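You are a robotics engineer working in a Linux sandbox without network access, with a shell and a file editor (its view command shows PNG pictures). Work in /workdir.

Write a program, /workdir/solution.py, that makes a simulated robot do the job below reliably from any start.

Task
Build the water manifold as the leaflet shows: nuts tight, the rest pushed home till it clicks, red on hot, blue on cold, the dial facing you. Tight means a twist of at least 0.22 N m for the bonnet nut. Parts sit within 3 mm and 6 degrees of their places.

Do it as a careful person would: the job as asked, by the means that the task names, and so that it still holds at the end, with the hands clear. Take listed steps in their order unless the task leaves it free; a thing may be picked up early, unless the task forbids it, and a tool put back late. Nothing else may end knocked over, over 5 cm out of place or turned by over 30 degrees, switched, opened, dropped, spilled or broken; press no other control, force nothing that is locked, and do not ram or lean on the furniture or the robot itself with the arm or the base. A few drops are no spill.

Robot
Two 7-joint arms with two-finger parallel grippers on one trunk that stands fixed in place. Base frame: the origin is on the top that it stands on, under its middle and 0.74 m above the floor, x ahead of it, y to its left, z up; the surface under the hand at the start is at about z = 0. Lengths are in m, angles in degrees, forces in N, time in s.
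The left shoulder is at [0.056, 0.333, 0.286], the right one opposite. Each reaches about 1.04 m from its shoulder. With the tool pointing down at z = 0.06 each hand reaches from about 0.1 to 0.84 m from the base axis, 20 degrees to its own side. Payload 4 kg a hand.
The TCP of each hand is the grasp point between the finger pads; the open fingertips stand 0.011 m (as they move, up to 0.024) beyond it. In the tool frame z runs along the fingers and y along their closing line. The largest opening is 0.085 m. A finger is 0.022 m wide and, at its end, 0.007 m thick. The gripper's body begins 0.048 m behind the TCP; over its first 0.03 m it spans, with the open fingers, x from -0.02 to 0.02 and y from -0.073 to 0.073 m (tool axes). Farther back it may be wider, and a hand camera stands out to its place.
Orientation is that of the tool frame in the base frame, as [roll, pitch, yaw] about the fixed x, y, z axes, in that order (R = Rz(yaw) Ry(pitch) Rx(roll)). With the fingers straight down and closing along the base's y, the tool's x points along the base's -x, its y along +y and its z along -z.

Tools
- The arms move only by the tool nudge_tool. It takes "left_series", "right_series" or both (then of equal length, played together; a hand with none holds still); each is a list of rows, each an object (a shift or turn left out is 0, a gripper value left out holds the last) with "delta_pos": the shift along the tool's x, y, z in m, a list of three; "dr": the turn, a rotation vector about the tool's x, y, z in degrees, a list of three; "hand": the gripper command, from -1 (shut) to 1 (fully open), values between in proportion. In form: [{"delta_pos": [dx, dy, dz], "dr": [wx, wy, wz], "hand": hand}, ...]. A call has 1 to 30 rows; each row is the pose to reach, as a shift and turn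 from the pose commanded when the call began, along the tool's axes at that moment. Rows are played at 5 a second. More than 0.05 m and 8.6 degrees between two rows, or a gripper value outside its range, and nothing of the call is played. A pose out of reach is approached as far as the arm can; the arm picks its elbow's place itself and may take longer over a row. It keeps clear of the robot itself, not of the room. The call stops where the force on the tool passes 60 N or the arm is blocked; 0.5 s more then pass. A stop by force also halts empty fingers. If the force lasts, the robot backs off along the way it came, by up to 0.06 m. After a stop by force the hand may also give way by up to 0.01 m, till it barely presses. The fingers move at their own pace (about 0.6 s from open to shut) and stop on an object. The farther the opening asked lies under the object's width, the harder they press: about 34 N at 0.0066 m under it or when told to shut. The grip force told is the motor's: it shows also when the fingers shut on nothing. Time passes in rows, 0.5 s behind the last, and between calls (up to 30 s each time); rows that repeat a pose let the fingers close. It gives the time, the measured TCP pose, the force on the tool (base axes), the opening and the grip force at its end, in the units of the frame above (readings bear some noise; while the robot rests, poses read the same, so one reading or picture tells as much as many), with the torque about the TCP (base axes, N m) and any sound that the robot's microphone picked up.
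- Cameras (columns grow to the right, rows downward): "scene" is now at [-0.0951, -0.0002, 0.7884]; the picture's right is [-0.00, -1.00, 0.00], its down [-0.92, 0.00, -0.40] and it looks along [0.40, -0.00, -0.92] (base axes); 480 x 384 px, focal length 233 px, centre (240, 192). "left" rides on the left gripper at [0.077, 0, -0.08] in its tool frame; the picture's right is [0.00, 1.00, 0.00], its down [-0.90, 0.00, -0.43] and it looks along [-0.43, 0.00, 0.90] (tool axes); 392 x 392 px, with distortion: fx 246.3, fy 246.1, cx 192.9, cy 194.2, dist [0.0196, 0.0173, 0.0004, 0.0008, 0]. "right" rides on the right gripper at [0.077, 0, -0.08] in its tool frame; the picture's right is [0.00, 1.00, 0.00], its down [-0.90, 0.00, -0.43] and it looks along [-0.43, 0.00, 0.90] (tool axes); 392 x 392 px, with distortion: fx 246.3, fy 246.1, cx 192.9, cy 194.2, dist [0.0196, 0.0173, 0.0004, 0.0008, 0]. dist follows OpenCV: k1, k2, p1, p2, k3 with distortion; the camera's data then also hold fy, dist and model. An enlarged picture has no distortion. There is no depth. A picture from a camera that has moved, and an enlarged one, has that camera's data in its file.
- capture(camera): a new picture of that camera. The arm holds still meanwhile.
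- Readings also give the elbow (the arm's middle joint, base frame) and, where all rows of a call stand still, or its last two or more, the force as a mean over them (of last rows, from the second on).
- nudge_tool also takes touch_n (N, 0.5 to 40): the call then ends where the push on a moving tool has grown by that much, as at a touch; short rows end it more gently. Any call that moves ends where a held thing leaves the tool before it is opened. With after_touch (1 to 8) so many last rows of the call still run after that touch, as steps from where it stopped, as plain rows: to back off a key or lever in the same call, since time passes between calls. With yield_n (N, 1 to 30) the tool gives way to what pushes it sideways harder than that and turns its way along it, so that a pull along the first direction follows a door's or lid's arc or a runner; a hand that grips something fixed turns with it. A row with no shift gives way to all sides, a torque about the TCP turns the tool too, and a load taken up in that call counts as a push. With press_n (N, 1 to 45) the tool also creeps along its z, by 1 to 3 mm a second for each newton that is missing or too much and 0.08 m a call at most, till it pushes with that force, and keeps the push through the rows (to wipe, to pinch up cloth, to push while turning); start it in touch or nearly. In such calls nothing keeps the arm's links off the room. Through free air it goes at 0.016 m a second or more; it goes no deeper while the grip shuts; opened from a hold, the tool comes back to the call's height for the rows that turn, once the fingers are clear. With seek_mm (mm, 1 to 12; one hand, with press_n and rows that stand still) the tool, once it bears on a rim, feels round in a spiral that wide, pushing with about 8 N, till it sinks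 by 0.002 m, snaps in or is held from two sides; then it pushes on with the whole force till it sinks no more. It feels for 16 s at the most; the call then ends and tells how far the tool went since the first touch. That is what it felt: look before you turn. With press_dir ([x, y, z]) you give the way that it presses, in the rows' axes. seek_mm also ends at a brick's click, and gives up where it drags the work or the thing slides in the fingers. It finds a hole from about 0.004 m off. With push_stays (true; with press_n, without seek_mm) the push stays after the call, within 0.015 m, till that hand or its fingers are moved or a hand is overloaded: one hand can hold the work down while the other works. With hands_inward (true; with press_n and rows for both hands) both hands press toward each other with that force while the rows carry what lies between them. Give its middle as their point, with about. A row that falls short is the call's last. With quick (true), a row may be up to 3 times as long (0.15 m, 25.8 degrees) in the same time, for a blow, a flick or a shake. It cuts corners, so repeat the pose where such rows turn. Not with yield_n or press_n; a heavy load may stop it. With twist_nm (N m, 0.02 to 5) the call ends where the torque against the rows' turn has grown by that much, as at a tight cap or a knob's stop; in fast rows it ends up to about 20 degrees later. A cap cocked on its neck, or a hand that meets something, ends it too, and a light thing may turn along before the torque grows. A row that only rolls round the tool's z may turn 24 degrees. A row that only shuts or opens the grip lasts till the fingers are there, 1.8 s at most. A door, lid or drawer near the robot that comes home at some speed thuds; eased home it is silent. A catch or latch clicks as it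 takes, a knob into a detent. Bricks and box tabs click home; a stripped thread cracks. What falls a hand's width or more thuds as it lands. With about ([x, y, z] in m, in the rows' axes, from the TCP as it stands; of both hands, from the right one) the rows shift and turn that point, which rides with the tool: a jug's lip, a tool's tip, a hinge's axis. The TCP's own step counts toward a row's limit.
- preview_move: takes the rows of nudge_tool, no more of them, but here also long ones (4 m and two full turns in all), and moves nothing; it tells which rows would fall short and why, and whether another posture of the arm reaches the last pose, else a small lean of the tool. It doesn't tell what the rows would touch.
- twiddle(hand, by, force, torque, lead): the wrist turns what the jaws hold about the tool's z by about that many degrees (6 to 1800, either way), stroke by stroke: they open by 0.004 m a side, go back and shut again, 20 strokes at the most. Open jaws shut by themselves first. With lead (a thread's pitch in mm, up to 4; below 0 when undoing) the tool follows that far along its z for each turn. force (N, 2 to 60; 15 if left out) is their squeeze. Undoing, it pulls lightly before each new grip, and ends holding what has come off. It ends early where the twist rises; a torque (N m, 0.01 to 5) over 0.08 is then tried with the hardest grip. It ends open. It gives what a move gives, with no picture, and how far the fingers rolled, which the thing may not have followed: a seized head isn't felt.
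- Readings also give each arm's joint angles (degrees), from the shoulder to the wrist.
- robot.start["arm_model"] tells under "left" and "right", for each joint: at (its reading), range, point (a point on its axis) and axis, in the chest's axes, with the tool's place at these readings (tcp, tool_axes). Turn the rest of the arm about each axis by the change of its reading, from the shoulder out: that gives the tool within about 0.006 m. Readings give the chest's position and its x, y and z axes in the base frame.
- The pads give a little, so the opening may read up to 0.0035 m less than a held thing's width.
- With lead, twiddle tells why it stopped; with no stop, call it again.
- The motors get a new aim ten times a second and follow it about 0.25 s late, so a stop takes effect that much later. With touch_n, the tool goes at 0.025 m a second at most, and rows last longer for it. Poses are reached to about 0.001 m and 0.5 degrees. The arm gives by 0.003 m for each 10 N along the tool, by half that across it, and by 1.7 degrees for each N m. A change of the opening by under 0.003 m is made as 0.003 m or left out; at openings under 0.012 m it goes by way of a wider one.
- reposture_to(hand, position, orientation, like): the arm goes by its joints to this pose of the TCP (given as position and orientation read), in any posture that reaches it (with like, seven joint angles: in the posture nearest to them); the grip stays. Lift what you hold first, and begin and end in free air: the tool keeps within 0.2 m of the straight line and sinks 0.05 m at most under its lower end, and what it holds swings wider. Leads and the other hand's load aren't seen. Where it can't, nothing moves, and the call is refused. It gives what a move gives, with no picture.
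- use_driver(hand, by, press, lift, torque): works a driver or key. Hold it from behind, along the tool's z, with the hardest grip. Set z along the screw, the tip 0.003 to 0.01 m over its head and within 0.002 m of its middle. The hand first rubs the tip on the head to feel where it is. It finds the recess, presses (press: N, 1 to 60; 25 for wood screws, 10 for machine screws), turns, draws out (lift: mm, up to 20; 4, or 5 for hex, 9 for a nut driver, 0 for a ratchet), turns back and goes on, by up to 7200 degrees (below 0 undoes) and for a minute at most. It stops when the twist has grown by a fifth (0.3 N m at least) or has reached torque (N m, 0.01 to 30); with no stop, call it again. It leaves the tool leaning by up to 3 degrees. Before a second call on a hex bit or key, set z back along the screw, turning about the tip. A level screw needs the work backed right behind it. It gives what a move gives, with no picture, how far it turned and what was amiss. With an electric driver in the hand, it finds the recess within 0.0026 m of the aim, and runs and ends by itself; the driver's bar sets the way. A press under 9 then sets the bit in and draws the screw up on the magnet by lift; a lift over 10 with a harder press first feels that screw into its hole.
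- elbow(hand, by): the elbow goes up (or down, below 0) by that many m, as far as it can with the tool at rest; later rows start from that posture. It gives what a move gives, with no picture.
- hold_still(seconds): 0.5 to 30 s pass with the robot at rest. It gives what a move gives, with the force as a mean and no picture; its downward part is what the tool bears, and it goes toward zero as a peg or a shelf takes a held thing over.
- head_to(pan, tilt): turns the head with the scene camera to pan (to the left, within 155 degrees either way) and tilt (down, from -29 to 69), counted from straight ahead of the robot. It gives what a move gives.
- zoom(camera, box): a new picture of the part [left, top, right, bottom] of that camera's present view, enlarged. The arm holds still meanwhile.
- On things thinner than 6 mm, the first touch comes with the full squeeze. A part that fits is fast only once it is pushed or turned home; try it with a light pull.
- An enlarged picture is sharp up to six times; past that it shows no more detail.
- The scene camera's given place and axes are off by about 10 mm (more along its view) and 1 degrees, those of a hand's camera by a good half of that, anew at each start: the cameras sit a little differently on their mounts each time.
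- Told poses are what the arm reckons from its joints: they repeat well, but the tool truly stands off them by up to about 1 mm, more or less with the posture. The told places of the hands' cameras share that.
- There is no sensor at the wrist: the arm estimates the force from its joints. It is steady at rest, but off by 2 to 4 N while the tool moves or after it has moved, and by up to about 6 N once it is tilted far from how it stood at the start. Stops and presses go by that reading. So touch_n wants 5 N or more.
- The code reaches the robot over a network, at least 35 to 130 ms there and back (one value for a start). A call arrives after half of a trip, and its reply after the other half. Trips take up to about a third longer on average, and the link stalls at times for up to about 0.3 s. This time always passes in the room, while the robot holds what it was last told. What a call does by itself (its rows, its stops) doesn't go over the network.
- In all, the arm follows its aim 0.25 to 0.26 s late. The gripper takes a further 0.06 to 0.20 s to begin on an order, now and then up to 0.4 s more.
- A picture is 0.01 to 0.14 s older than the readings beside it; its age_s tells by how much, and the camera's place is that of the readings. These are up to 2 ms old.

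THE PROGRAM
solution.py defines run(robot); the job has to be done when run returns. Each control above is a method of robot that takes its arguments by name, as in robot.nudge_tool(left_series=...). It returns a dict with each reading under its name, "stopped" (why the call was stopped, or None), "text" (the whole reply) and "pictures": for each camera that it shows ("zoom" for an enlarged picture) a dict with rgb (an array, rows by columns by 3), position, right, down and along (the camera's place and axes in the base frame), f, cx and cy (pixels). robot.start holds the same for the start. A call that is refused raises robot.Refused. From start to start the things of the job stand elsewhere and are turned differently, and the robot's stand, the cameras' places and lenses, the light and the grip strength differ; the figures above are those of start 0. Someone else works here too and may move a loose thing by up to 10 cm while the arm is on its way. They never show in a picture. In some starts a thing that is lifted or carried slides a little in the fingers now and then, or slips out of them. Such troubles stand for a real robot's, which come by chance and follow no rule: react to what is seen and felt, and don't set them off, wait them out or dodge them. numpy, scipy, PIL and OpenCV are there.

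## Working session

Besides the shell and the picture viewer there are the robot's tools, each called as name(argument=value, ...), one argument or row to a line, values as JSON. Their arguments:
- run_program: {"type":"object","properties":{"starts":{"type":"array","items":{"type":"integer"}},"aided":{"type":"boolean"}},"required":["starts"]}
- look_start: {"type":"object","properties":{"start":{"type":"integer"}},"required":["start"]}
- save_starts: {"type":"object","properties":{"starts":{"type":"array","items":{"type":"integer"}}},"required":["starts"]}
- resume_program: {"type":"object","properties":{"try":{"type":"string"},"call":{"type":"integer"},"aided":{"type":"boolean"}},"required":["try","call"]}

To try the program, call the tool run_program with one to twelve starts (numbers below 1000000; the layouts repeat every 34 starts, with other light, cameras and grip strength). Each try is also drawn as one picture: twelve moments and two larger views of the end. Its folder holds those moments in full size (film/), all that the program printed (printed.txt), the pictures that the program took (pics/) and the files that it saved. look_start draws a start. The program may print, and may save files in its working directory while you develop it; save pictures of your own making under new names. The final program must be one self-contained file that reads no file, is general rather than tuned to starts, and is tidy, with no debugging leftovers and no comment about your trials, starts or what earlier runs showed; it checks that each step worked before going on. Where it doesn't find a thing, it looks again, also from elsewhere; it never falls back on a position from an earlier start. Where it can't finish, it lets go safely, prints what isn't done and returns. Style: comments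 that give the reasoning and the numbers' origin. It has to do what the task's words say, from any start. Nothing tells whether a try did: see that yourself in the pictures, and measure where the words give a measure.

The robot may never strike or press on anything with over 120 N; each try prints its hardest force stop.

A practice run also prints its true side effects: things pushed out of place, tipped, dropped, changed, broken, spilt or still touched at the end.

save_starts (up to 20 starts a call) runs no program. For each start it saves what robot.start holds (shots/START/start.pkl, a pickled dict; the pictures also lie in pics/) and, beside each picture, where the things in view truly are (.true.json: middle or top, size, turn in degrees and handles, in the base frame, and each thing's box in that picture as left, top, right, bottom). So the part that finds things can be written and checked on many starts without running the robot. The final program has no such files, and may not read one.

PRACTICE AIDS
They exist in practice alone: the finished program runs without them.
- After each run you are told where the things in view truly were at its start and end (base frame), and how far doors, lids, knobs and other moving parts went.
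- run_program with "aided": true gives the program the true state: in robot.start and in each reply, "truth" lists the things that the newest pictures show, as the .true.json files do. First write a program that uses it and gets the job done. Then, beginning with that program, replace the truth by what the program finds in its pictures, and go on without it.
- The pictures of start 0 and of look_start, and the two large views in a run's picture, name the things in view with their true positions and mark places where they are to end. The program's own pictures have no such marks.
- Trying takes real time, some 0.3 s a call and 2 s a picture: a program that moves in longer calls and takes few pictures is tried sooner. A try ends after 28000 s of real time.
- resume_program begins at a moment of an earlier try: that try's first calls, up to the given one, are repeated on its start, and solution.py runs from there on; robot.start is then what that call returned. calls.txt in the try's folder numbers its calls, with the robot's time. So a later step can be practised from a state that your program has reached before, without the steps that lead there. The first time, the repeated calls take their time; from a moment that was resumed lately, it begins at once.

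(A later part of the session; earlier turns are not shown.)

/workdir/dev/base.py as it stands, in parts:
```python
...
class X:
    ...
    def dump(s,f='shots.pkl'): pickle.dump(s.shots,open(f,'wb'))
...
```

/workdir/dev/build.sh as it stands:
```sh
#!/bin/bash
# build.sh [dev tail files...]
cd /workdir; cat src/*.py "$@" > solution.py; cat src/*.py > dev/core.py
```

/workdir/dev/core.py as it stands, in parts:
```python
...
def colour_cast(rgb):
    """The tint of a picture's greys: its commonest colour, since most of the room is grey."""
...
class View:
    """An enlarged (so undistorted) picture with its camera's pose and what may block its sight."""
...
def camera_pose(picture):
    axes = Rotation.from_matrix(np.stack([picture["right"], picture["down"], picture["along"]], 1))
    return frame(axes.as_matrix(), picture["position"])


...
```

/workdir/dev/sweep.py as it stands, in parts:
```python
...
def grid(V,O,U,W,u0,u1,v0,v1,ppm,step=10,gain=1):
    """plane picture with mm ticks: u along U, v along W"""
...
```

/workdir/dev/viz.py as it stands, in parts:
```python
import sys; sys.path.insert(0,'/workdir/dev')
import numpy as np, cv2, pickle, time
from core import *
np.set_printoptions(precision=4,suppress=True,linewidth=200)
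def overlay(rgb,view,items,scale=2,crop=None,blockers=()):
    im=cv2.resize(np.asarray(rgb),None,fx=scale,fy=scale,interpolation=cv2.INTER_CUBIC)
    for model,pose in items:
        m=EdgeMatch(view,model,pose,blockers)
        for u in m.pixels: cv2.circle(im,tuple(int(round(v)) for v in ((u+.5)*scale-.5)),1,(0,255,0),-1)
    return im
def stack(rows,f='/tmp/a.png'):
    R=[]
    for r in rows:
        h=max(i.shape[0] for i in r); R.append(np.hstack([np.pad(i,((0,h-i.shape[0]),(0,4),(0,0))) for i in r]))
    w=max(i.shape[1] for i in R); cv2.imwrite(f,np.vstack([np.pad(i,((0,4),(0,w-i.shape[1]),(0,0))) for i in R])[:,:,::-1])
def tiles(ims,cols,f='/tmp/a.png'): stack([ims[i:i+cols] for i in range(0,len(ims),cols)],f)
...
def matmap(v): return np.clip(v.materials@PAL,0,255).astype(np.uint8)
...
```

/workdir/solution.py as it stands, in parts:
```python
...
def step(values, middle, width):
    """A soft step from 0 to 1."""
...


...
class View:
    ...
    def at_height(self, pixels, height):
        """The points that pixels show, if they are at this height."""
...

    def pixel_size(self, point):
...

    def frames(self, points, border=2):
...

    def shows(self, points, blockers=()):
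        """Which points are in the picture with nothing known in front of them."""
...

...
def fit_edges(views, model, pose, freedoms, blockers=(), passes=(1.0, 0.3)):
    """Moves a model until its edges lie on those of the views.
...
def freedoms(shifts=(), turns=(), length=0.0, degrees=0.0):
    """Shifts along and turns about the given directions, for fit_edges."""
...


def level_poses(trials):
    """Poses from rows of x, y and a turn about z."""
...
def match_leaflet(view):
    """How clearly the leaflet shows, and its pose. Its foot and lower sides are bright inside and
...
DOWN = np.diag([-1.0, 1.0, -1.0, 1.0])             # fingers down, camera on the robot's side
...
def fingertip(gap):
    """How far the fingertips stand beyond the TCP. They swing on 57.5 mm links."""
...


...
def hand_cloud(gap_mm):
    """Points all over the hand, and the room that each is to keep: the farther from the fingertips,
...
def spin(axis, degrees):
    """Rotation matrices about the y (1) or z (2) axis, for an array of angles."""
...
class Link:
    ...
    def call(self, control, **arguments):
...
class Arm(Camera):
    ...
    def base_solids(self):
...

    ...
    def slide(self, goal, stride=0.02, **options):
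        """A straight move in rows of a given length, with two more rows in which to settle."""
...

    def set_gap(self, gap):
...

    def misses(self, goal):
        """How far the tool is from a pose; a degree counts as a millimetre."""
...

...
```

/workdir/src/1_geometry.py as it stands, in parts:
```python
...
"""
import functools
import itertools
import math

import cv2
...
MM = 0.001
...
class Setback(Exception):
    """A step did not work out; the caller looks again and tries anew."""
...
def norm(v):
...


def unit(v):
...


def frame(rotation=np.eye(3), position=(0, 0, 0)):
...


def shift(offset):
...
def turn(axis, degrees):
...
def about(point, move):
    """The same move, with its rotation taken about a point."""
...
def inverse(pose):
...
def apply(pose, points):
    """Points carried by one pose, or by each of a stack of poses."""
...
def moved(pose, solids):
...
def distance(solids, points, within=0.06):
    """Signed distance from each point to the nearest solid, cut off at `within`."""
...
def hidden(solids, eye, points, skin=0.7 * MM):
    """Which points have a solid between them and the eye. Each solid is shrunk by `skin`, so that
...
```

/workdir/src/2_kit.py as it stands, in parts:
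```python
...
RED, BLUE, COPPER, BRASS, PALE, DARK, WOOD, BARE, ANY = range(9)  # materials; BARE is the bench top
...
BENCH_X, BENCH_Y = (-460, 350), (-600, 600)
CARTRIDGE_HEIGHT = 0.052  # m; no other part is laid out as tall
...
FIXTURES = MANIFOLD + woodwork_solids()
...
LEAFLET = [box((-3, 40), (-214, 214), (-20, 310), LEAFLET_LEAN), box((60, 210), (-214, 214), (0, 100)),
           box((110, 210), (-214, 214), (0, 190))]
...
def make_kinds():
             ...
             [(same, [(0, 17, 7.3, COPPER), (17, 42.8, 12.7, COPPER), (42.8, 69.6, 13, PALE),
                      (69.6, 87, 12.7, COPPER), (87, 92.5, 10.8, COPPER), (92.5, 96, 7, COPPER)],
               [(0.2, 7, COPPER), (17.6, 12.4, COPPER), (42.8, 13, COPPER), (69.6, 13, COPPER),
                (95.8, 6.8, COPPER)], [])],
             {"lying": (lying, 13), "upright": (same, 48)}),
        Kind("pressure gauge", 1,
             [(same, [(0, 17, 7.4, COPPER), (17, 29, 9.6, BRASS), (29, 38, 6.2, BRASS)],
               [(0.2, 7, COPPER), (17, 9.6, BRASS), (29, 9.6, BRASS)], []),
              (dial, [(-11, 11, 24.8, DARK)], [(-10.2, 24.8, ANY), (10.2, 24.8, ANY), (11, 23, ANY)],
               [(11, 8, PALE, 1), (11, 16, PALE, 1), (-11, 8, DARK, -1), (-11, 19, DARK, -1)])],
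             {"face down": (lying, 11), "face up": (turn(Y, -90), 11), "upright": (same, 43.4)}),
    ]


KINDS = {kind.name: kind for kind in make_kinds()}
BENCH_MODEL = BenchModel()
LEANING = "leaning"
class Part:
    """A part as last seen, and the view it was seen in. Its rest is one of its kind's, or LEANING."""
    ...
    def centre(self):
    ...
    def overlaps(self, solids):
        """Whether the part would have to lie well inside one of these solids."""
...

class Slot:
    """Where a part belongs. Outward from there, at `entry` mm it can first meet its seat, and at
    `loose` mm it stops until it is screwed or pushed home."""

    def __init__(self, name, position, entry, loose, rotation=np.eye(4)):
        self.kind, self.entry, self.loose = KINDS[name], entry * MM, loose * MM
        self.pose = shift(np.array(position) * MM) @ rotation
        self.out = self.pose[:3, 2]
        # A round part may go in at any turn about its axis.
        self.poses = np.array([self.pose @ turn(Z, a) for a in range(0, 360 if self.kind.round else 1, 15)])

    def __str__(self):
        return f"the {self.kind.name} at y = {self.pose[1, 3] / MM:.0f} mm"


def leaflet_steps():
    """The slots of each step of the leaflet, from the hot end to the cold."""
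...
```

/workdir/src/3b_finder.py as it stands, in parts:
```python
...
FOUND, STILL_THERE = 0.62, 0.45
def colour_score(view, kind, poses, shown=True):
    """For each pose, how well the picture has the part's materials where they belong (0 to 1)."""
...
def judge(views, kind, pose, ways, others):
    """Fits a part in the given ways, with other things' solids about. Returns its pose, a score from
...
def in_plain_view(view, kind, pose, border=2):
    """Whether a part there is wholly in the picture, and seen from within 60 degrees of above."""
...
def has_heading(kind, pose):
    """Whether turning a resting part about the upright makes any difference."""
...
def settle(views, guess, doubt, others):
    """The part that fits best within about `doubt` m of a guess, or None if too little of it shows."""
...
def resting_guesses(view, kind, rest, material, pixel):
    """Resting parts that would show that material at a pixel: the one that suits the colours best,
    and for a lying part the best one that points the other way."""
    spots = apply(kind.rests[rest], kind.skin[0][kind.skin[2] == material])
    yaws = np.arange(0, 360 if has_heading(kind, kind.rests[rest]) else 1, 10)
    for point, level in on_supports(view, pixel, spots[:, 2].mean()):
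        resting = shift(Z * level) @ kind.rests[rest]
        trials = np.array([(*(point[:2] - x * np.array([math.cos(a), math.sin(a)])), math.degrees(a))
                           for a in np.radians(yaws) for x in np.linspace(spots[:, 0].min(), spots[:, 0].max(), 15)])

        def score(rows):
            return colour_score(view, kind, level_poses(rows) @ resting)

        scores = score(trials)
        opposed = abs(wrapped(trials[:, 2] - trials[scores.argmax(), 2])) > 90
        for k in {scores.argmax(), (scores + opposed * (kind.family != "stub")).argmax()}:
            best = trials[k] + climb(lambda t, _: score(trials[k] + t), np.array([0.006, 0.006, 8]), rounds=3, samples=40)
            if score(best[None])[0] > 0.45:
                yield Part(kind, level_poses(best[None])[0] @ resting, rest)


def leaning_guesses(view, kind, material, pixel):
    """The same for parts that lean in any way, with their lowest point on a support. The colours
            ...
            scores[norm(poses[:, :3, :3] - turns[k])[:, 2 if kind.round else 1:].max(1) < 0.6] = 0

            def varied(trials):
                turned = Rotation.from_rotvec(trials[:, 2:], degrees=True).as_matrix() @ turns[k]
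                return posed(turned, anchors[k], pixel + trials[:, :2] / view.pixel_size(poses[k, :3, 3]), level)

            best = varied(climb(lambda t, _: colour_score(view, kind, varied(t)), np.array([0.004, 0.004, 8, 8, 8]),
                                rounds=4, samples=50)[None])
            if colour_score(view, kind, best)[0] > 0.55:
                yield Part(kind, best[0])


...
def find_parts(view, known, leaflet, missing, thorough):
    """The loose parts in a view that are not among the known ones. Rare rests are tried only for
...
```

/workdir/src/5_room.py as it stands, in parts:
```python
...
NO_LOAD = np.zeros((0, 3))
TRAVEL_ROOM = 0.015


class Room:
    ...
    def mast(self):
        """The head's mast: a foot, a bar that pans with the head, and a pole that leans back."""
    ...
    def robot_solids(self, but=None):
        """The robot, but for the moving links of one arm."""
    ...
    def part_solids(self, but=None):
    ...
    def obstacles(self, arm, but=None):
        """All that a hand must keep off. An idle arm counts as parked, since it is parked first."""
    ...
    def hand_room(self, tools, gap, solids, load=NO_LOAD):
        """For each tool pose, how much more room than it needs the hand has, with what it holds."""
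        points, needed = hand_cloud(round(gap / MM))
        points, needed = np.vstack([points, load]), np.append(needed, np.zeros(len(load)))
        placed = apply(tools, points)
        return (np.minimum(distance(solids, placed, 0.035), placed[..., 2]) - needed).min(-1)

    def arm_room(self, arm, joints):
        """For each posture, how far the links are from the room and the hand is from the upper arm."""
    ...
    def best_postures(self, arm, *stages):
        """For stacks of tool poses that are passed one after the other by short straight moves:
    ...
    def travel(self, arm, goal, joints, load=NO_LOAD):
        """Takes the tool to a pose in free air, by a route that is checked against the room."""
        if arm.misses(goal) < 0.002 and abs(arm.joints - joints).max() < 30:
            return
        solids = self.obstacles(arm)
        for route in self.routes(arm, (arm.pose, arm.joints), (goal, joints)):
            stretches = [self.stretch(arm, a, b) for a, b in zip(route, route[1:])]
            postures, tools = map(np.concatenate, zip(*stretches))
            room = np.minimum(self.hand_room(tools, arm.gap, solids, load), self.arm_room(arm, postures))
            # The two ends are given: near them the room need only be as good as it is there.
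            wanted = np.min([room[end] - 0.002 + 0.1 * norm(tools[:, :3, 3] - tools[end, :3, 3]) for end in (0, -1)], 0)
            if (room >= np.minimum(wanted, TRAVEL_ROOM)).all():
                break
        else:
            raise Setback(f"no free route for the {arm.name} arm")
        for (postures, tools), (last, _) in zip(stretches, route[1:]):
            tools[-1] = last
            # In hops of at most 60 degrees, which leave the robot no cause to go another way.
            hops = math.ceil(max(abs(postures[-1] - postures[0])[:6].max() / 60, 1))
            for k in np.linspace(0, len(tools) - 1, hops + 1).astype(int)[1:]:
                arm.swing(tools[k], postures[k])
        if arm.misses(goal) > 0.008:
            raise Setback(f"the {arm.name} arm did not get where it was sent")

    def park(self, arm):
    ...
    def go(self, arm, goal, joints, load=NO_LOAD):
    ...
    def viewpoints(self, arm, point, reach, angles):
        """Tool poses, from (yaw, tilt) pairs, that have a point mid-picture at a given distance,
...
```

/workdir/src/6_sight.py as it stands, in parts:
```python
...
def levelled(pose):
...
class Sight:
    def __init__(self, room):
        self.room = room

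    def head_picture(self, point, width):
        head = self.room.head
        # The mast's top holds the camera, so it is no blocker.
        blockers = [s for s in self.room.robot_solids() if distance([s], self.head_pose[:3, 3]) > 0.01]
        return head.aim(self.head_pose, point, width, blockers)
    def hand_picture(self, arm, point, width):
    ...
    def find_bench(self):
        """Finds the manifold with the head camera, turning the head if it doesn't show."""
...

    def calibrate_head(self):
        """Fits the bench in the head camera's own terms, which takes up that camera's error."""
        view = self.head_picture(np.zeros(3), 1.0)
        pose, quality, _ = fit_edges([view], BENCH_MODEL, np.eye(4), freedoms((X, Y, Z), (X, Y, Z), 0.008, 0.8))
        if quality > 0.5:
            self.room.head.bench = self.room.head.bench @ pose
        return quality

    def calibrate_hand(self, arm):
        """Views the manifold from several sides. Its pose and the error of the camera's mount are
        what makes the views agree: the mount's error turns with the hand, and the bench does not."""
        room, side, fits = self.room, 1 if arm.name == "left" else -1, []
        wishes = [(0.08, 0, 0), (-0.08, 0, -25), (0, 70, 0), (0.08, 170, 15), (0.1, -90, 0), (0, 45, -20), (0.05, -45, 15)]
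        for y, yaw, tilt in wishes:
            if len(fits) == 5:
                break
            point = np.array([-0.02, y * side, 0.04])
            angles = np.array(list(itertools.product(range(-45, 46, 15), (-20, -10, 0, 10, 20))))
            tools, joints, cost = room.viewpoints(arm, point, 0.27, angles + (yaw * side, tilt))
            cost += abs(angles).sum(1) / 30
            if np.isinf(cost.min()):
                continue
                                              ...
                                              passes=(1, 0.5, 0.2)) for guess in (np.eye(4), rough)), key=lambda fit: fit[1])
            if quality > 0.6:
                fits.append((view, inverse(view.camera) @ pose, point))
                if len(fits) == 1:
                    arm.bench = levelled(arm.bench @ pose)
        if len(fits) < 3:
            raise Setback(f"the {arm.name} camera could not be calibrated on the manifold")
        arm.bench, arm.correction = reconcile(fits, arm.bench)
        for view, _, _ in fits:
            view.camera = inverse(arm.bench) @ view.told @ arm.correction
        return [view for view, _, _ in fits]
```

```bash
cd /workdir && python - <<'E'
p='src/3b_finder.py'; s=open(p).read()
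s=s.replace('''            if score(best[None])[0] > 0.45:
                yield Part(kind, level_poses(best[None])[0] @ resting, rest)
''','''            if score(best[None])[0] > 0.45:
                # Colours hardly tell which way a standing gauge faces; its edges will.
                for yaw in range(0, 180 if rest == "upright" and not kind.round else 1, 20):
                    yield Part(kind, level_poses(best[None])[0] @ turn(Z, yaw) @ resting, rest)
''')
s=s.replace('''            if colour_score(view, kind, best)[0] > 0.55:
''','''            # Seen end on, a long part would fit any round spot of its colour.
            end_on = kind.radius > 0.025 and abs(unit(view.eye - best[0, :3, 3]) @ best[0, :3, 2]) > 0.85
            if colour_score(view, kind, best)[0] > 0.55 and not end_on:
''')
open(p,'w').write(s)
p='src/2_kit.py'; s=open(p).read()
s=s.replace("[(-10.2, 24.8, ANY), (10.2, 24.8, ANY), (11, 23, ANY)]","[(-10.65, 24.7, ANY), (10.65, 24.7, ANY), (11, 23, ANY)]")
open(p,'w').write(s)

p='src/6_sight.py'; s=open(p).read()
s=s.replace('''    def __init__(self, room):
        self.room = room
''','''    def __init__(self, room):
        self.room, self.refuted = room, []
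        # A grid over the bench, with how likely a missing part is to be at each point.
        self.grid = np.array([(x, y, 12) for x in range(BENCH_X[0] + 30, BENCH_X[1], 25)
                              for y in range(BENCH_Y[0] + 25, BENCH_Y[1], 25)]) * MM
        self.odds = np.ones(len(self.grid))
''')
old=s[s.index('    def calibrate_head'):s.index('    def calibrate_hand')]
s=s.replace(old,'''    def calibrate_head(self):
        """Fits the bench in the head camera's own terms, which takes up that camera's error."""
        for width in (1.0, 0.8, 1.2):
            view = self.head_picture(np.zeros(3), width)
            pose, quality, _ = fit_edges([view], BENCH_MODEL, np.eye(4), freedoms((X, Y, Z), (X, Y, Z), 0.008, 0.8))
            if quality > 0.5:
                self.room.head.bench = self.room.head.bench @ pose
                return
        raise Setback("the head camera could not be calibrated on the manifold")

    def find_leaflet(self):
        for width in (0.9, 1.3):
            contrast, pose = match_leaflet(self.head_picture(np.array([0.15, 0, 0.05]), width))
            if contrast > 0.15:  # it gives 0.3 to 0.45
                self.room.leaflet = moved(pose, LEAFLET)
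                return
        raise Setback("the leaflet, which the hands must keep clear of, is not to be seen")

''')
s=s.replace('''        room, side, fits = self.room, 1 if arm.name == "left" else -1, []
''','''        room, side, fits = self.room, 1 if arm.name == "left" else -1, []
        arm.bench = levelled(room.head.bench)
''')
old=s[s.index("        for view, _, _ in fits:\n            view.camera"):]
s=s.replace(old,'''
    def calibrate(self):
        self.find_bench()
        self.find_leaflet()
        for arm in self.room.arms:
            self.room.park(arm)
        self.calibrate_head()
        self.find_leaflet()
        for arm in self.room.arms:
            self.calibrate_hand(arm)

    def missing(self):
        known = [part.kind for part in self.room.loose + self.room.fitted]
        return [kind for kind in KINDS.values() if known.count(kind) < kind.count]

    def suspect(self, point):
        """A part was lost at this point. Moved by someone or dropped, it is likely within 0.15 m."""
        self.odds = np.maximum(self.odds, 0.02 + np.exp(-(norm((self.grid - point)[:, :2]) / 0.15) ** 2))

    def recheck(self, view, part):
        """Refits a known part that a view shows, and forgets it if it isn't there."""
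        room, pixel = self.room, view.pixel_size(part.centre)
        if not in_plain_view(view, part.kind, part.pose):
            return
        others = room.leaflet + room.part_solids(but=part)
        views = [view] + [part.view] * (part.rest == LEANING and part.view is not None)
        fit = settle(views, part, 3 * MM, others)
        if fit and fit.score < 0.65 and part.rest != LEANING and part.view and pixel < 0.8 * MM:
            propped = settle([view, part.view], Part(part.kind, part.pose), 3 * MM, others)
            fit = propped if propped and propped.score > max(fit.score, FOUND) else fit
        if fit is None:
            return
        if fit.score < STILL_THERE:
            room.loose.remove(part)
            self.refuted.append(Part(part.kind, part.pose, view=view))
            self.suspect(part.centre)
        elif pixel < 1.2 * part.pixel or norm(fit.centre - part.centre) > 4 * MM:
            part.pose, part.rest, part.score, part.view = fit.pose, fit.rest, fit.score, view

    def update(self, view, thorough=False):
        """Brings what is known of the loose parts up to date with a view."""
        room = self.room
        for part in list(room.loose):
            self.recheck(view, part)
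        for part in find_parts(view, room.loose + room.fitted, room.leaflet, self.missing(), thorough):
            rivals = [old for old in room.loose if part.overlaps(old.solids) or old.overlaps(part.solids)]
            refuted = any(old.kind is part.kind and norm(old.centre - part.centre) < 0.008
                          and old.pixel < 0.8 * part.pixel and part.score < 0.75 for old in self.refuted)
            if not refuted and all(old.score < part.score for old in rivals):
                room.loose = [old for old in room.loose if old not in rivals] + [part]
        for kind in KINDS.values():  # of too many, the worst fit was a stain or another part's end
            same = sorted((part for part in room.loose if part.kind is kind), key=lambda part: part.score)
            if len(same) + sum(part.kind is kind for part in room.fitted) > kind.count and same[0].score < 0.68:
                room.loose.remove(same[0])

    def mark_seen(self, view, share_left):
        seen = view.frames(self.grid, 0.04 / view.pixel_size(view.at_height(view.size / 2, 0)))
        self.odds[seen & view.shows(self.grid, FIXTURES + self.room.leaflet + self.room.part_solids())] *= share_left

    def survey(self):
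        """With the arms out of its way, the head camera looks the bench over in six pieces."""
        for arm in self.room.arms:
            self.room.park(arm)
        points = [np.array([x, y, 0]) for x in (-0.21, 0.12) for y in (-0.37, 0, 0.37)]
        for point in sorted(points, key=lambda point: -self.odds[norm(self.grid - point) < 0.2].sum()):
            if self.missing():
                view = self.head_picture(point, 0.52)
                self.update(view)
                self.mark_seen(view, 0.1)

    def look_closer(self):
        """Takes a hand camera to where a missing part is likeliest to be."""
        room = self.room
        solids = FIXTURES + room.leaflet + room.part_solids()
        self.odds[distance(solids + room.mast() + [s for arm in room.arms for s in arm.base_solids()], self.grid) < 0.004] = 0
        nearness = np.exp(-(norm(self.grid[:, None] - self.grid) / 0.07) ** 2)
        spot = (nearness @ self.odds).argmax()
        near, choices = nearness[spot] > 0.1, []
        weights = (self.odds * nearness[spot])[near]
        for arm in room.arms:
            tools, joints, cost = room.viewpoints(arm, self.grid[spot], 0.27, itertools.product(range(0, 360, 30), (-40, -15, 10)))
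            for k in np.flatnonzero(np.isfinite(cost)):
                eye = (tools[k] @ arm.mount)[:3, 3]
                blocked = hidden(solids + room.robot_solids(but=arm), eye, self.grid[near]) @ weights / weights.sum()
                choices.append((cost[k] + 10 * blocked + self.chance.random() * 2, arm, tools[k], joints[k]))
        self.odds[near] *= 0.6  # also if there is no way to look there
        if choices:
            _, arm, tool, joints = min(choices, key=lambda choice: choice[0])
            room.go(arm, tool, joints)
            view = self.hand_picture(arm, self.grid[spot], 0.34)
            self.update(view, thorough=True)
            self.mark_seen(view, 0.15)

    def take_stock(self):
        """Looks until every part is accounted for: one that isn't could be in the fingers' way."""
        if self.missing():
            self.survey()
        for _ in range(30):
            if not self.missing():
                break
            try:
                self.look_closer()
            except Setback as setback:
                print(f"A view of the bench is left out: {setback}.")

    def local_shift(self, view, blockers):
        """How far the manifold seems from its place in a close view: the arm's error in this posture."""
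        pose, quality, _ = fit_edges([view], BENCH_MODEL, np.eye(4), freedoms((X, Y), (), 0.001) + freedoms([Z], (), 0.0003),
                                     blockers, passes=(1,))
        return pose[:3, 3] if quality > 0.55 and norm(pose[:3, 3]) < 0.003 else np.zeros(3)


''')
s=s.replace("self.room, self.refuted = room, []","self.room, self.refuted, self.chance = room, [], np.random.default_rng(0)")
open(p,'w').write(s)

p='src/5_room.py'; s=open(p).read()
s=s.replace('''        return (np.minimum(distance(solids, placed, 0.035), placed[..., 2]) - needed).min(-1)
''','''        return (np.where(placed[..., 2] < needed, -1, distance(solids, placed, 0.035)) - needed).min(-1)
''')
old=s[s.index("            room = np.minimum(self.hand_room(tools, arm.gap"):s.index("        else:\n            raise Setback(f\"no free route")]
s=s.replace(old,'''            room = np.minimum(self.hand_room(tools, arm.gap, solids, load), self.arm_room(arm, postures))
            height = apply(tools, np.vstack([hand_cloud(round(arm.gap / MM))[0], load]))[..., 2].min(1)
            # The two ends are given: near them the route need only be as good as it is there.
            from_ends = norm(tools[:, :3, 3] - tools[[0, -1], None, :3, 3])
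            if all((have >= np.minimum((have[[0, -1], None] - 0.002 + slope * from_ends).min(0), wanted)).all()
                   for have, wanted, slope in ((room, TRAVEL_ROOM, 0.1), (height, TRAVEL_HEIGHT, 0.5))):
                break
''')
s=s.replace("TRAVEL_ROOM = 0.015\n","TRAVEL_ROOM = 0.015\nTRAVEL_HEIGHT = CARTRIDGE_HEIGHT + 0.008      # passes over a part that was moved unseen\n")
open(p,'w').write(s)
E
cat > src/7_planner.py <<'E'
# ------------------------------------------------------------------------------------------------
# Planning: a grasp, an arm and its postures such that a part can be both taken and put in.
# ------------------------------------------------------------------------------------------------

# For each family: the least z on the part that the fingers may reach, and its grips as (z, width).
GRIPS = {"cartridge": (26, ((36, 14), (42, 14))), "nut": (-99, ((7.5, 38),)), "wheel": (-99, ((8, 39.5),)),
         "stub": (30, ((52, 16), (60, 16))), "arrester": (22, ((54, 26), (40, 26), (70, 26))),
         "gauge": (25, ((62, 49.6), (62, 22)))}
APPROACH = 0.07   # the hand stops this far short of a grasp to look, and draws back as far to let go
LIFT = 0.07
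STANDOFF = 0.012  # a held part stops this far short of its entry, to be looked at
RELEASE = 0.009   # the jaws open by this much to let go

Grasp = collections.namedtuple("Grasp", "tool width cost")
Placing = collections.namedtuple("Placing", "cost goal joints")
Plan = collections.namedtuple("Plan", "cost arm part hold width joints placing")  # hold: the part in the tool frame


def tilt_of(tools):
    """How far tools lean from pointing straight down."""
    return np.degrees(np.arccos(np.clip(-tools[..., 2, 2], -1, 1)))


def closing_lines(part, width):
    """The directions in which the jaws can close on a part: across one of its cylinders, or on the
    two faces of the gauge. Only those within 20 degrees of level are of use on the bench."""
    axis = part.pose[:3, 2 if part.kind.round else 0]
    if not part.kind.round and width < 30 * MM:
        lines = np.array([axis, -axis])
    else:
        level = unit(np.cross(axis, Z + X * 1e-3))
        lines = Rotation.from_rotvec(np.outer(range(0, 360, 15), axis), degrees=True).apply(level)
    return lines[abs(lines[:, 2]) < (0.35 if part.rest != LEANING else 0.6)]


def grasps(part):
    """All tool poses in which the pads get a sound hold, as deep as the bench and the part allow."""
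    floor, grips = GRIPS[part.kind.family]
    level = part.level if part.level > 0.012 else 0  # the fingers fit between a cradle's rails
    for z, width in np.array(grips) * MM:
        point = apply(part.pose, Z * z)
        for closing in closing_lines(part, width):
            down = unit(closing * closing[2] - Z)
            for tilt in range(-60, 61, 15):
                axes = np.column_stack([np.cross(closing, down), closing, down]) @ spin(1, tilt)
                # A leaning pad reaches lowest with a corner, which is brought near the part's middle.
                aside, depth = -5 * MM * axes[2, 0], 12 * MM
                for normal, height in ((Z, point[2] - level - 2.5 * MM), (part.pose[:3, 2], z - floor * MM)):
                    nx, ny, nz = normal @ axes
                    spare = height - 11 * MM * abs(nx) - aside * nx - (width / 2 + 10 * MM) * abs(ny)
                    depth = min(depth, spare / max(-nz, 1e-3))
                bite = depth + 6 * MM * abs(axes[2, 0])
                if bite > 2.5 * MM:
                    tool = frame(axes, point) @ shift((-aside, 0, depth - fingertip(width)))
                    yield Grasp(tool, width, (tilt_of(tool) / 45) ** 2 + max(0, 1 - bite / (7 * MM)) + 2 * abs(closing[2]))


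def crowding(room):
    """The cost of having little room: nothing from 6 mm on, and infinite under 0.5 mm."""
    return np.where(room < 0.5 * MM, np.inf, np.maximum(1 - room / (6 * MM), 0) * 2)


class Planner:
    def __init__(self, room):
        self.room = room
        self.failures = []  # (arm, tool pose) of grasps that did not work

    def opening(self, solids, tool, width):
        """The cost of the best opening with which to go down to a grasp and lift it, and that opening."""
        down = np.array([tool @ shift(-Z * APPROACH * share) for share in (0, 0.15, 0.35, 0.65, 1)])
        up = np.array([shift(Z * LIFT * share) @ tool for share in (0, 0.2, 0.5, 1)])
        closed = self.room.hand_room(up, width, solids).min()
        best = np.inf, 0
        for margin, cost in ((8, 0), (5, 0.3), (2.5, 1)):  # mm a side; a close look is good to about 1
            gap = width + 2 * margin * MM
            if closed > 0 and cost < best[0]:
                best = min(best, (cost + crowding(min(closed, self.room.hand_room(down, gap, solids).min())), gap))
        return best

    def placing(self, arm, part, hold, width, goals, rise, out, useful=lambda goal: True):
        """The best of several poses in which to leave a held part, coming to it from `rise` m along
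        `out`. The joints are those at the start of that way."""
        room, tools = self.room, goals @ inverse(hold)
        order = np.argsort(tilt_of(tools), kind="stable")[:min(400, (tilt_of(tools) < 100).sum())]
        if not len(order):
            return None
        goals, tools = goals[order], tools[order]
        stages = [shift(out * rise) @ tools, tools, tools @ shift(-Z * APPROACH)]
        joints, cost = room.best_postures(arm, *stages)
        cost += (tilt_of(tools) / 45) ** 2
        order = np.argsort(cost)[:min(60, np.isfinite(cost).sum())]
        if not len(order):
            return None
        passed = np.array([*stages, shift(out * rise / 2) @ tools, tools @ shift(-Z * APPROACH / 3)])[:, order]
        spare = room.hand_room(passed.reshape(-1, 4, 4), width + RELEASE, room.obstacles(arm, but=part))
        cost[order] += crowding(spare.reshape(len(passed), -1).min(0))
        for k in order[np.argsort(cost[order])]:
            if np.isfinite(cost[k]) and useful(goals[k]):
                return Placing(cost[k], goals[k], joints[k])
        return None

    def search(self, part, place, enough=0.0, but=None):
        """The cheapest plan to take a part and to leave it as `place(arm, hold, width)` finds best.
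        The search ends early at a cost of `enough`. `but` is a part to be thought away."""
        room, options, best, placings = self.room, list(grasps(part)), None, {}
        tools = np.array([grasp.tool for grasp in options]).reshape(-1, 4, 4)
        ranked = []
        for arm in room.arms if options else ():
            joints, cost = room.best_postures(arm, tools @ shift(-Z * APPROACH), tools, shift(Z * LIFT) @ tools)
            cost += [grasp.cost for grasp in options]
            for failed_arm, failed in self.failures:
                alike = (norm(tools[:, :3, 3] - failed[:3, 3]) < 0.02) & (norm(tools[:, :3, :3] - failed[:3, :3]).max(1) < 0.4)
                cost[alike & (arm is failed_arm)] += 2
            ranked += [(cost[k], arm, options[k], joints[k]) for k in np.flatnonzero(np.isfinite(cost))]
        solids = {arm: room.obstacles(arm, but=but or part) for arm in room.arms}
        for cost, arm, grasp, joints in sorted(ranked, key=lambda option: option[0]):
            if best and (cost + min(p.cost for p in placings.values() if p) > best.cost - 0.1 or best.cost < enough):
                break
            hold = inverse(grasp.tool) @ part.pose
            # Grasps that differ only by a turn about a round part's axis can be placed alike.
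            key = arm, *np.rint(hold[:3, 2 if part.kind.round else 0:] * 40).flat, *np.rint(hold[:3, 3] / 0.002)
            if key in placings and (not placings[key] or best and cost + placings[key].cost > best.cost):
                continue
            cost += self.opening(solids[arm], grasp.tool, grasp.width)[0]
            if cost < (best.cost if best else np.inf):
                if key not in placings:
                    placings[key] = place(arm, hold, grasp.width)
                if placings[key] and (not best or cost + placings[key].cost < best.cost):
                    best = Plan(cost + placings[key].cost, arm, part, hold, grasp.width, joints, placings[key])
        return best

    def into_slot(self, arm, part, hold, width, slot):
        return self.placing(arm, part, hold, width, slot.poses, slot.entry + STANDOFF, slot.out)

    def direct(self, part, slot, enough=0.0, but=None):
        """A plan that takes a part straight to its slot."""
        if part.kind.family == "stub" and part.pose[:3, 2] @ slot.out < 0:  # its ends are alike
            part.pose = part.pose @ about(part.kind.centre, turn(X, 180))
        return self.search(part, lambda arm, hold, width: self.into_slot(arm, but or part, hold, width, slot), enough, but)

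    def free_spots(self, part, near):
        """A few places on the bench, well apart, with room for a part and the fingers round it."""
        spots = np.array([(x, y, 0.012) for x in np.arange(-0.26, 0.25, 0.02) for y in np.arange(-0.5, 0.51, 0.02)])
        solids = [solid for arm in self.room.arms for solid in self.room.obstacles(arm, but=part)]
        spots = spots[distance(solids, spots, 0.1) > part.kind.radius + 0.02]
        spots = spots[np.argsort(norm(spots - near) - 2 * distance(solids, spots, 0.1))]
        chosen = []
        while len(spots) and len(chosen) < 5:
            chosen.append(spots[0] * (1, 1, 0))
            spots = spots[norm(spots - spots[0]) > 0.1]
        return chosen

    def onto_bench(self, arm, part, hold, width, spots, useful=lambda goal: True):
        """The best way to put a held part down, in any rest that is neither tall nor upside down."""
        kind, goals = part.kind, []
        for rest, resting in kind.rests.items():
            if rest != "inverted" and resting[2, 3] + kind.centre @ resting[2, :3] < 0.03:
                rolls = range(0, 360 if kind.round and has_heading(kind, resting) else 1, 5)
                poses = np.array([resting @ turn(Z, roll) for roll in rolls])
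                jaws = abs((poses @ inverse(hold))[:, 2, 1])  # they are to be level
                goals += [shift(spot) @ turn(Z, yaw) @ pose for pose in poses[jaws < min(jaws.min() + 0.02, 0.5)]
                          for spot in spots for yaw in range(0, 360, 30)]
        return self.placing(arm, part, hold, width, np.array(goals).reshape(-1, 4, 4), LIFT, Z, useful)

    def by_way_of_bench(self, part, slot):
        """A plan that puts a part down where, and so that, it can then go straight to its slot."""
        spots, verdicts = self.free_spots(part, (part.centre + slot.pose[:3, 3]) / 2), {}

        def useful(goal):
            there = resting_part(part.kind, goal)
            heading = goal[:2, 2] + goal[:2, 0] * (not part.kind.round)
            key = there.rest, *np.rint(there.centre / 0.01), *np.rint(heading * 10)
            if key not in verdicts and len(verdicts) < 30:
                verdicts[key] = bool(self.direct(there, slot, enough=np.inf, but=part))
            return verdicts.get(key, False)

        return self.search(part, lambda arm, hold, width: self.onto_bench(arm, part, hold, width, spots, useful), enough=5)

    def out_of_the_way(self, part):
        """A plan that takes away a neighbour which crowds a part."""
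        gaps = {other: distance(part.solids, apply(other.pose, other.kind.hull)).min()
                for other in self.room.loose if other is not part}
        for other in sorted((other for other in gaps if gaps[other] < 0.04), key=gaps.get):
            spots = [spot for spot in self.free_spots(other, other.centre) if norm(spot - part.centre) > 0.12]
            plan = self.search(other, lambda arm, hold, width: self.onto_bench(arm, other, hold, width, spots), enough=5)
            if plan:
                return plan
        return None

    def next_move(self, slots):
        """A plan for one of the open slots of a step, and that slot (None if the plan only prepares)."""
        pairs = []
        for kind in dict.fromkeys(slot.kind for slot in slots):
            parts = sorted((part for part in self.room.loose if part.kind is kind), key=lambda part: -part.centre[1])
            # Parts and slots are paired in their order along the bench, so that none has far to go.
            pairs += [(abs(i - j), part, slot) for i, part in enumerate(parts)
                      for j, slot in enumerate(slot for slot in slots if slot.kind is kind)]
        pairs = [pair[1:] for pair in sorted(pairs, key=lambda pair: pair[0])]
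        best = None, None
        for part, slot in pairs:
            plan = self.direct(part, slot)
            if plan and (not best[0] or plan.cost < best[0].cost):
                best = plan, slot
            if plan and plan.cost < 5:
                break
        if best[0]:
            return best
        for prepare in (self.by_way_of_bench, lambda part, _: self.out_of_the_way(part)):
            for part, slot in dict(reversed(pairs)).items():
                if plan := prepare(part, slot):
                    return plan, None
        raise Setback(f"no way was found to fetch {slots[0]}")

    def from_above(self, tools, gap, but):
        """The best arm and the best of several upright tool poses for work on a fitted part."""
        room, choices = self.room, []
        for arm in room.arms:
            joints, cost = room.best_postures(arm, shift(Z * APPROACH) @ tools, tools)
            cost += crowding(room.hand_room(tools, gap, room.obstacles(arm, but)))
            cost += abs(joints - arm.joints).max(1) / 100
            choices.append((cost.min(), arm, tools[cost.argmin()], joints[cost.argmin()]))
        cost, *choice = min(choices, key=lambda choice: choice[0])
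        if np.isinf(cost):
            raise Setback(f"no hand gets at the {but.kind.name} from above")
        return choice


E
cat > src/8_fitter.py <<'E'
# ------------------------------------------------------------------------------------------------
# The job.
# ------------------------------------------------------------------------------------------------

TOUCH = 8            # N; the force reading wanders by up to 4 N while the arm moves
NUT_TORQUE = 0.33    # N m: half as much again as is asked; the fingers slip only at about 0.5
NUT_PITCH = 1.5      # mm; a nut runs about three turns
# Where else a part is offered to its seat if it bears on the rim: rings of six, 1.5 mm apart.
OFFSETS = [(0, 0)] + [(radius * math.cos(a + radius * 350), radius * math.sin(a + radius * 350))
                      for radius in (1.5 * MM, 3 * MM, 4.5 * MM) for a in np.radians((0, 180, 60, 240, 120, 300))]


class Fitter:
    def __init__(self, robot):
        self.room = Room(robot)
        self.sight, self.planner = Sight(self.room), Planner(self.room)
        self.held = None  # the plan under way, with the hold as last measured

    # -- Taking and carrying ---------------------------------------------------------------------

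    def pick(self, plan):
        """Takes a part after a close look at it. Returns False if that look calls for a new plan."""
        room, arm, part = self.room, plan.arm, plan.part
        planned = part.pose @ inverse(plan.hold)
        room.go(arm, planned @ shift(-Z * APPROACH), plan.joints)
        rest = part.rest
        self.sight.update(self.sight.hand_picture(arm, part.centre, 0.24))
        tool = part.pose @ inverse(plan.hold)
        cost, gap = self.planner.opening(room.obstacles(arm, but=part), tool, plan.width)
        if part not in room.loose or part.rest != rest or np.isinf(cost):
            return False
        arm.slide(tool @ shift(-Z * APPROACH), gap=gap)
        if arm.slide(tool, stride=0.005, touch_n=TOUCH) and arm.misses(tool) < 0.004:
            arm.set_gap(0)
        if abs(arm.gap - plan.width) > 3.5 * MM:  # the pads give by up to that much
            self.planner.failures.append((arm, tool))
            arm.set_gap(gap)
            arm.slide(tool @ shift(-Z * APPROACH))
            self.sight.update(self.sight.hand_picture(arm, part.centre, 0.3))
            raise Setback(f"the fingers did not get hold of a {part.kind.name}")
        room.loose.remove(part)
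        self.held = plan._replace(hold=self.hold_at_rest(plan))
        arm.slide(shift(Z * LIFT) @ arm.pose, stride=0.012)
        self.check_held()
        return True

    def picture_of_held(self, arm, kind, hold):
        return self.sight.hand_picture(arm, apply(arm.pose @ hold, kind.centre), 0.1 + 2 * kind.radius)

    def hold_at_rest(self, plan):
        """How a part sits in the fingers that have just closed. While it still rests on the bench
        its height is known, which makes one picture enough."""
        arm, part = plan.arm, plan.part
        view = self.picture_of_held(arm, part.kind, plan.hold)
        guess = Part(part.kind, arm.pose @ plan.hold if part.rest == LEANING else part.pose, part.rest)
        fit = settle([view], guess, 1.5 * MM, self.room.part_solids())
        return inverse(arm.pose) @ (fit if fit and fit.score > STILL_THERE and part.rest != LEANING else guess).pose

    def check_held(self):
        arm, part = self.held.arm, self.held.part
        if arm.gap < self.held.width - 4 * MM and arm.gap < 0.7 * self.held.width:
            self.held = None
            self.sight.suspect(arm.pose[:3, 3])
            raise Setback(f"a {part.kind.name} slipped out of the fingers")

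    def measure_hold(self):
        """Looks whether the part has slid in the fingers, as it can along and about the pads.
        Returns the view."""
        self.check_held()
        arm, kind, hold = self.held.arm, self.held.part.kind, self.held.hold
        view, pose = self.picture_of_held(arm, kind, hold), arm.pose @ hold
        x, y, z = arm.pose[:3, :3].T
        turns = [y] + [pose[:3, 0]] * (not kind.round)
        _, as_before, _ = judge([view], kind, pose, freedoms((x, y, z), (), 0.05 * MM), [])
        slid, score, _ = max((judge([view], kind, pose, freedoms((x, z), turns, doubt, doubt / MM * 2) + freedoms([y], (), 0.3 * MM), [])
                              for doubt in (1.5 * MM, 5 * MM)), key=lambda fit: fit[1])
        # One picture tells depth to about a millimetre only, so the earlier measure has the say in doubt.
        if score > as_before + 0.08 and norm(apply(slid, kind.hull) - apply(pose, kind.hull)).max() > 1.2 * MM:
            self.held = self.held._replace(hold=inverse(arm.pose) @ slid)
        return view

    def carry(self, place, rise, out):
        """Brings the held part to `rise` m short of where `place(hold)` puts it. Returns that pose
        of the part, and a view from there."""
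        arm, kind = self.held.arm, self.held.part.kind
        for _ in range(3):
            hold = self.held.hold
            placing = place(hold)
            if not placing:
                raise Setback(f"the {kind.name} sits too badly in the fingers")
            self.room.go(arm, shift(out * rise) @ placing.goal @ inverse(hold), placing.joints, apply(hold, kind.hull))
            view = self.measure_hold()
            if norm(apply(self.held.hold, kind.hull) - apply(hold, kind.hull)).max() < 0.004:
                return placing.goal, view
            arm.slide(shift(out * 0.015) @ arm.pose)
        raise Setback(f"the {kind.name} keeps sliding in the fingers")

    def let_go(self):
        arm, width = self.held.arm, self.held.width
        arm.set_gap(width + RELEASE)
        self.held = None
        arm.slide(arm.pose @ shift(-Z * APPROACH), stride=0.012)

    def put_down(self, place):
        """Sets the held part down on the bench, by touch."""
        arm, kind = self.held.arm, self.held.part.kind
        goal, view = self.carry(place, LIFT, Z)
        tool = goal @ inverse(self.held.hold)
        arm.slide(shift(Z * 0.005) @ tool, stride=0.005, touch_n=TOUCH)
        arm.slide(shift(Z * -0.001) @ tool, stride=0.001, touch_n=TOUCH)
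        self.let_go()
        self.room.loose.append(resting_part(kind, goal))
        self.sight.update(self.sight.hand_picture(arm, goal[:3, 3], 0.26))

    # -- Putting in and making fast --------------------------------------------------------------

    def offer(self, arm, slot, home):
        """Slides the held part into its seat by touch. `home` is the tool's pose at the very end."""
        def at(height, offset):
            return shift(slot.pose[:3, :3] @ (*offset, height)) @ home

        height = slot.entry + 3 * MM
        for offset in OFFSETS:
            # Rows of 1.5 mm, since the arm stops a row late: that adds no more than 6 N.
            arm.slide(at(height, offset), stride=0.004, touch_n=TOUCH)
            arm.slide(at(slot.loose - 1.5 * MM, offset), stride=0.0015, touch_n=TOUCH + 2)
            self.check_held()
            reached = (arm.pose[:3, 3] - home[:3, 3]) @ slot.out
            if reached < slot.loose + 3.5 * MM:
                return
            height = reached + 3 * MM
            arm.slide(at(height, offset))
        arm.slide(at(slot.entry + STANDOFF, (0, 0)), stride=0.005)
        raise Setback(f"{slot} did not find its seat")

    def push(self, arm, way, force):
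        """Pushes on until the force has grown by so much. The arm gives 0.3 mm for each newton."""
        arm.slide(shift(way * (4 * MM + 0.45 * MM * force)) @ arm.pose, stride=0.001, touch_n=force)

    def put_in(self, slot):
        """Puts the held part into its slot. Returns whether it has clicked home."""
        room, arm, part, width = self.room, self.held.arm, self.held.part, self.held.width
        goal, view = self.carry(lambda hold: self.planner.into_slot(arm, part, hold, width, slot), slot.entry + STANDOFF, slot.out)
        seeming = self.sight.local_shift(view, room.part_solids() + moved(arm.pose @ self.held.hold, part.kind.solids))
        clicks = room.link.clicks
        self.offer(arm, slot, shift(seeming) @ goal @ inverse(self.held.hold))
        if slot.kind.family not in ("cartridge", "nut") and room.link.clicks == clicks:
            self.push(arm, -slot.out, 20)  # the pads hold about 25 N
        self.let_go()
        return room.link.clicks > clicks

    def go_above(self, tools, gap, part):
        arm, tool, joints = self.planner.from_above(tools, gap, part)
        self.room.go(arm, shift(Z * APPROACH) @ tool, joints)
        arm.set_gap(gap)
        return arm, tool

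    def press_home(self, slot, part):
        """Presses on a part's outer end with the shut fingers, harder and harder until it clicks."""
        link, end = self.room.link, apply(slot.pose, Z * (slot.kind.hull[:, 2].max() + slot.loose + 6 * MM))
        if slot.out[2] > 0.5:  # with the fingertips
            tools = [shift(end + Z * fingertip(0)) @ turn(Z, yaw) @ DOWN for yaw in range(0, 360, 15)]
        else:  # with the fingers' sides
            tools = [shift(end + slot.out * 0.011 + Z * (fingertip(0) - 0.01)) @ turn(Z, yaw) @ DOWN for yaw in (0, 180)]
        arm, tool = self.go_above(np.array(tools), 0, part)
        clicks = link.clicks
        arm.slide(tool, stride=0.005, touch_n=TOUCH)
        arm.slide(shift(-slot.out * 0.012) @ tool, stride=0.001, touch_n=TOUCH)
        for force in (34, 44):  # such parts take 6 to 30 N
            if link.clicks == clicks:
                self.push(arm, -slot.out, force)
        arm.slide(tool)
        arm.slide(shift(Z * APPROACH) @ tool)
        if link.clicks == clicks:
            raise Setback(f"{slot} did not click")

    def tighten(self, slot, part):
        """Screws a nut down until the wrist feels the torque."""
        grip = slot.pose[:3, 3] + Z * (slot.loose + 3 * MM + fingertip(0.037))
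        arm, tool = self.go_above(np.array([shift(grip) @ turn(Z, yaw) @ DOWN for yaw in range(0, 360, 15)]), 0.052, part)
        turned, tight = 0, False
        if arm.slide(tool, stride=0.005, touch_n=TOUCH):
            while not tight and turned < 2200:  # twice what the thread has
                text = self.room.link.call("twiddle", hand=arm.name, by=720, lead=NUT_PITCH, torque=NUT_TORQUE, force=20)["text"]
                rolled = abs(float(re.search(r"fingers rolled: *(-?[\d.]+)", text)[1]))
                tight, turned = "rose to the torque" in text, turned + max(rolled, 200)
        arm.slide(shift(Z * APPROACH) @ arm.pose, stride=0.012)
        if not tight:
            raise Setback(f"{slot} did not come tight")

    def inspect(self, arm, slot, part):
        """How far a part is from home as a hand camera sees it, or None if it isn't there."""
        view = self.sight.hand_picture(arm, part.centre, 0.2)
        ways = freedoms([slot.out], (), 3 * MM) + freedoms(slot.pose[:3, :2].T, (), 0.3 * MM) + freedoms((), [Z] * (not slot.kind.round), 0, 8)
        pose, score, share_seen = judge([view], slot.kind, slot.pose, ways, self.room.part_solids(but=part))
        return pose, score, share_seen

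    def fit(self, plan, slot):
        """Takes a held part through to the end."""
        clicked = self.put_in(slot)
        part = Part(slot.kind, slot.pose)
        self.room.fitted.append(part)
        self.inspect(plan.arm, slot, part)
        if slot.kind.family == "nut":
            self.tighten(slot, part)
        elif slot.kind.family != "cartridge" and not clicked:
            self.press_home(slot, part)

    def recover(self):
        """After a setback: whatever is still in the fingers goes back on the bench."""
        if self.held:
            self.check_held()
            arm, part, width = self.held.arm, self.held.part, self.held.width
            spots = self.planner.free_spots(part, arm.pose[:3, 3])
            self.put_down(lambda hold: self.planner.onto_bench(arm, part, hold, width, spots))

    def do_step(self, slots):
        """Fills the slots of one step. Those that are still open remain in the list."""
        for _ in range(6 * len(slots) + 6):
            if not slots:
                return
            try:
                self.recover()
                self.sight.take_stock()
                plan, slot = self.planner.next_move(slots)
                if not self.pick(plan):
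                    continue
                if slot:
                    self.fit(plan, slot)
                    slots.remove(slot)
                else:
                    goals = plan.placing.goal[None]
                    self.put_down(lambda hold: self.planner.placing(plan.arm, plan.part, hold, plan.width, goals, LIFT, Z))
            except Setback as setback:
                print(f"Setback: {setback}.")

    def build(self):
        self.sight.calibrate()
        steps = leaflet_steps()
        for slots in steps:
            self.do_step(slots)
            if slots:
                break
        for arm in self.room.arms:
            self.room.park(arm)
        return [slot for slots in steps for slot in slots]


def run(robot):
    undone = Fitter(robot).build()
    print(f"Not done: {', '.join(map(str, undone))}." if undone else "The manifold is built.")
E
python - <<'E'
p='/workdir/src/1_geometry.py'; s=open(p).read()
s=s.replace("import functools\nimport itertools\nimport math\n","import collections\nimport functools\nimport itertools\nimport math\nimport re\n"); open(p,'w').write(s)
p='/workdir/src/2_kit.py'; s=open(p).read()
s=s.replace('''class Slot:''','''def resting_part(kind, pose):
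    """A part that lies at this pose, in whichever rest is nearest to it."""
    up = slice(2 if kind.round else 0, 3)
    return Part(kind, pose, min(kind.rests, key=lambda rest: norm(kind.rests[rest][2, up] - pose[2, up])))


class Slot:'''); open(p,'w').write(s)
E
dev/build.sh; python -c "import sys; sys.path.insert(0,'dev'); import core"; wc solution.py
```

```text
  2034  13475 107136 solution.py
```

```bash
cd /workdir && grep -c "" src/*.py && cat > dev/mkworld.py <<'E'
import sys; sys.path.insert(0,"/workdir/dev")
from viz import *
from multiprocessing import Pool
class Fake:
    Refused=Exception
    def __init__(s,start): s.start=start
def load(n):
    D=pickle.load(open(f'/workdir/data/{n}.pkl','rb')); F=Fitter(Fake(D['start'])); room=F.room
    room.head.bench=D['head']
    for a,b in zip(room.arms,D['bench']): a.bench=b
    p=D['start']['pictures']['scene']; room.leaflet=moved(match_leaflet(View(p,inverse(D['head'])@camera_pose(p),colour_cast(p['rgb']),[]))[1],LEAFLET)
    return D,F
def one(n):
    cv2.setNumThreads(1); t=time.time()
    D,F=load(n)
    for tag in ('survey','close','cal'):
        for d in D['views']:
            if d['tag']==tag and F.sight.missing(): F.sight.update(View(d['pic'],d['camera'],d['cast'],d['blockers']))
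        print(n,tag,len(F.room.loose),[k.name for k in F.sight.missing()],round(time.time()-t),flush=True)
    pickle.dump([(p.kind.name,p.pose,p.rest,p.score) for p in F.room.loose],open(f'/workdir/data/world{n}.p','wb'))
if __name__=='__main__':
    with Pool(2) as P: P.map(one,[int(a) for a in sys.argv[1:]] or [0,1,2,4,5,8,10,12,14,15,16],1)
E
python dev/mkworld.py | sort -n -s -k1,1
```

```text
src/1_geometry.py:157
src/2_kit.py:291
src/3_vision.py:254
src/3b_finder.py:225
src/4_robot.py:253
src/5_room.py:148
src/6_sight.py:228
src/7_planner.py:227
src/8_fitter.py:251
0 survey 0 ['valve cartridge', 'bonnet nut', 'red valve wheel', 'blue valve wheel', 'red pipe stub', 'blue pipe stub', 'hammer arrester', 'pressure gauge'] 40
0 close 10 ['valve cartridge', 'bonnet nut', 'blue valve wheel', 'red pipe stub', 'blue pipe stub', 'hammer arrester', 'pressure gauge'] 71
0 cal 13 ['bonnet nut', 'blue valve wheel', 'blue pipe stub', 'hammer arrester', 'pressure gauge'] 123
1 survey 15 ['bonnet nut', 'blue valve wheel', 'hammer arrester', 'pressure gauge'] 23
1 close 15 ['bonnet nut', 'blue valve wheel', 'hammer arrester', 'pressure gauge'] 28
1 cal 13 ['valve cartridge', 'bonnet nut', 'blue valve wheel', 'hammer arrester', 'pressure gauge'] 49
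2 survey 13 ['valve cartridge', 'bonnet nut', 'blue valve wheel', 'hammer arrester'] 26
2 close 15 ['valve cartridge', 'bonnet nut', 'hammer arrester'] 34
2 cal 15 ['valve cartridge', 'bonnet nut', 'hammer arrester'] 53
4 survey 19 [] 17
4 close 19 [] 17
4 cal 19 [] 17
5 survey 19 [] 13
5 close 19 [] 13
5 cal 19 [] 13
8 survey 18 ['valve cartridge'] 12
8 close 18 ['valve cartridge'] 18
8 cal 18 ['valve cartridge'] 32
10 survey 16 ['valve cartridge', 'blue valve wheel'] 18
10 close 18 ['blue valve wheel'] 22
10 cal 15 ['valve cartridge', 'bonnet nut', 'blue valve wheel', 'blue pipe stub'] 47
12 survey 14 ['valve cartridge', 'bonnet nut', 'blue valve wheel'] 14
12 close 15 ['valve cartridge', 'blue valve wheel'] 17
12 cal 15 ['valve cartridge', 'blue valve wheel'] 29
14 survey 13 ['valve cartridge', 'red valve wheel', 'blue valve wheel', 'red pipe stub', 'blue pipe stub'] 21
14 close 16 ['valve cartridge', 'red valve wheel', 'blue valve wheel'] 36
14 cal 16 ['valve cartridge', 'red valve wheel', 'blue valve wheel'] 51
15 survey 17 ['valve cartridge', 'red valve wheel'] 21
15 close 17 ['valve cartridge', 'red valve wheel'] 25
15 cal 16 ['valve cartridge', 'red valve wheel', 'blue valve wheel'] 41
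16 survey 15 ['valve cartridge', 'blue valve wheel', 'pressure gauge'] 21
16 close 17 ['valve cartridge'] 26
16 cal 17 ['valve cartridge'] 38
```

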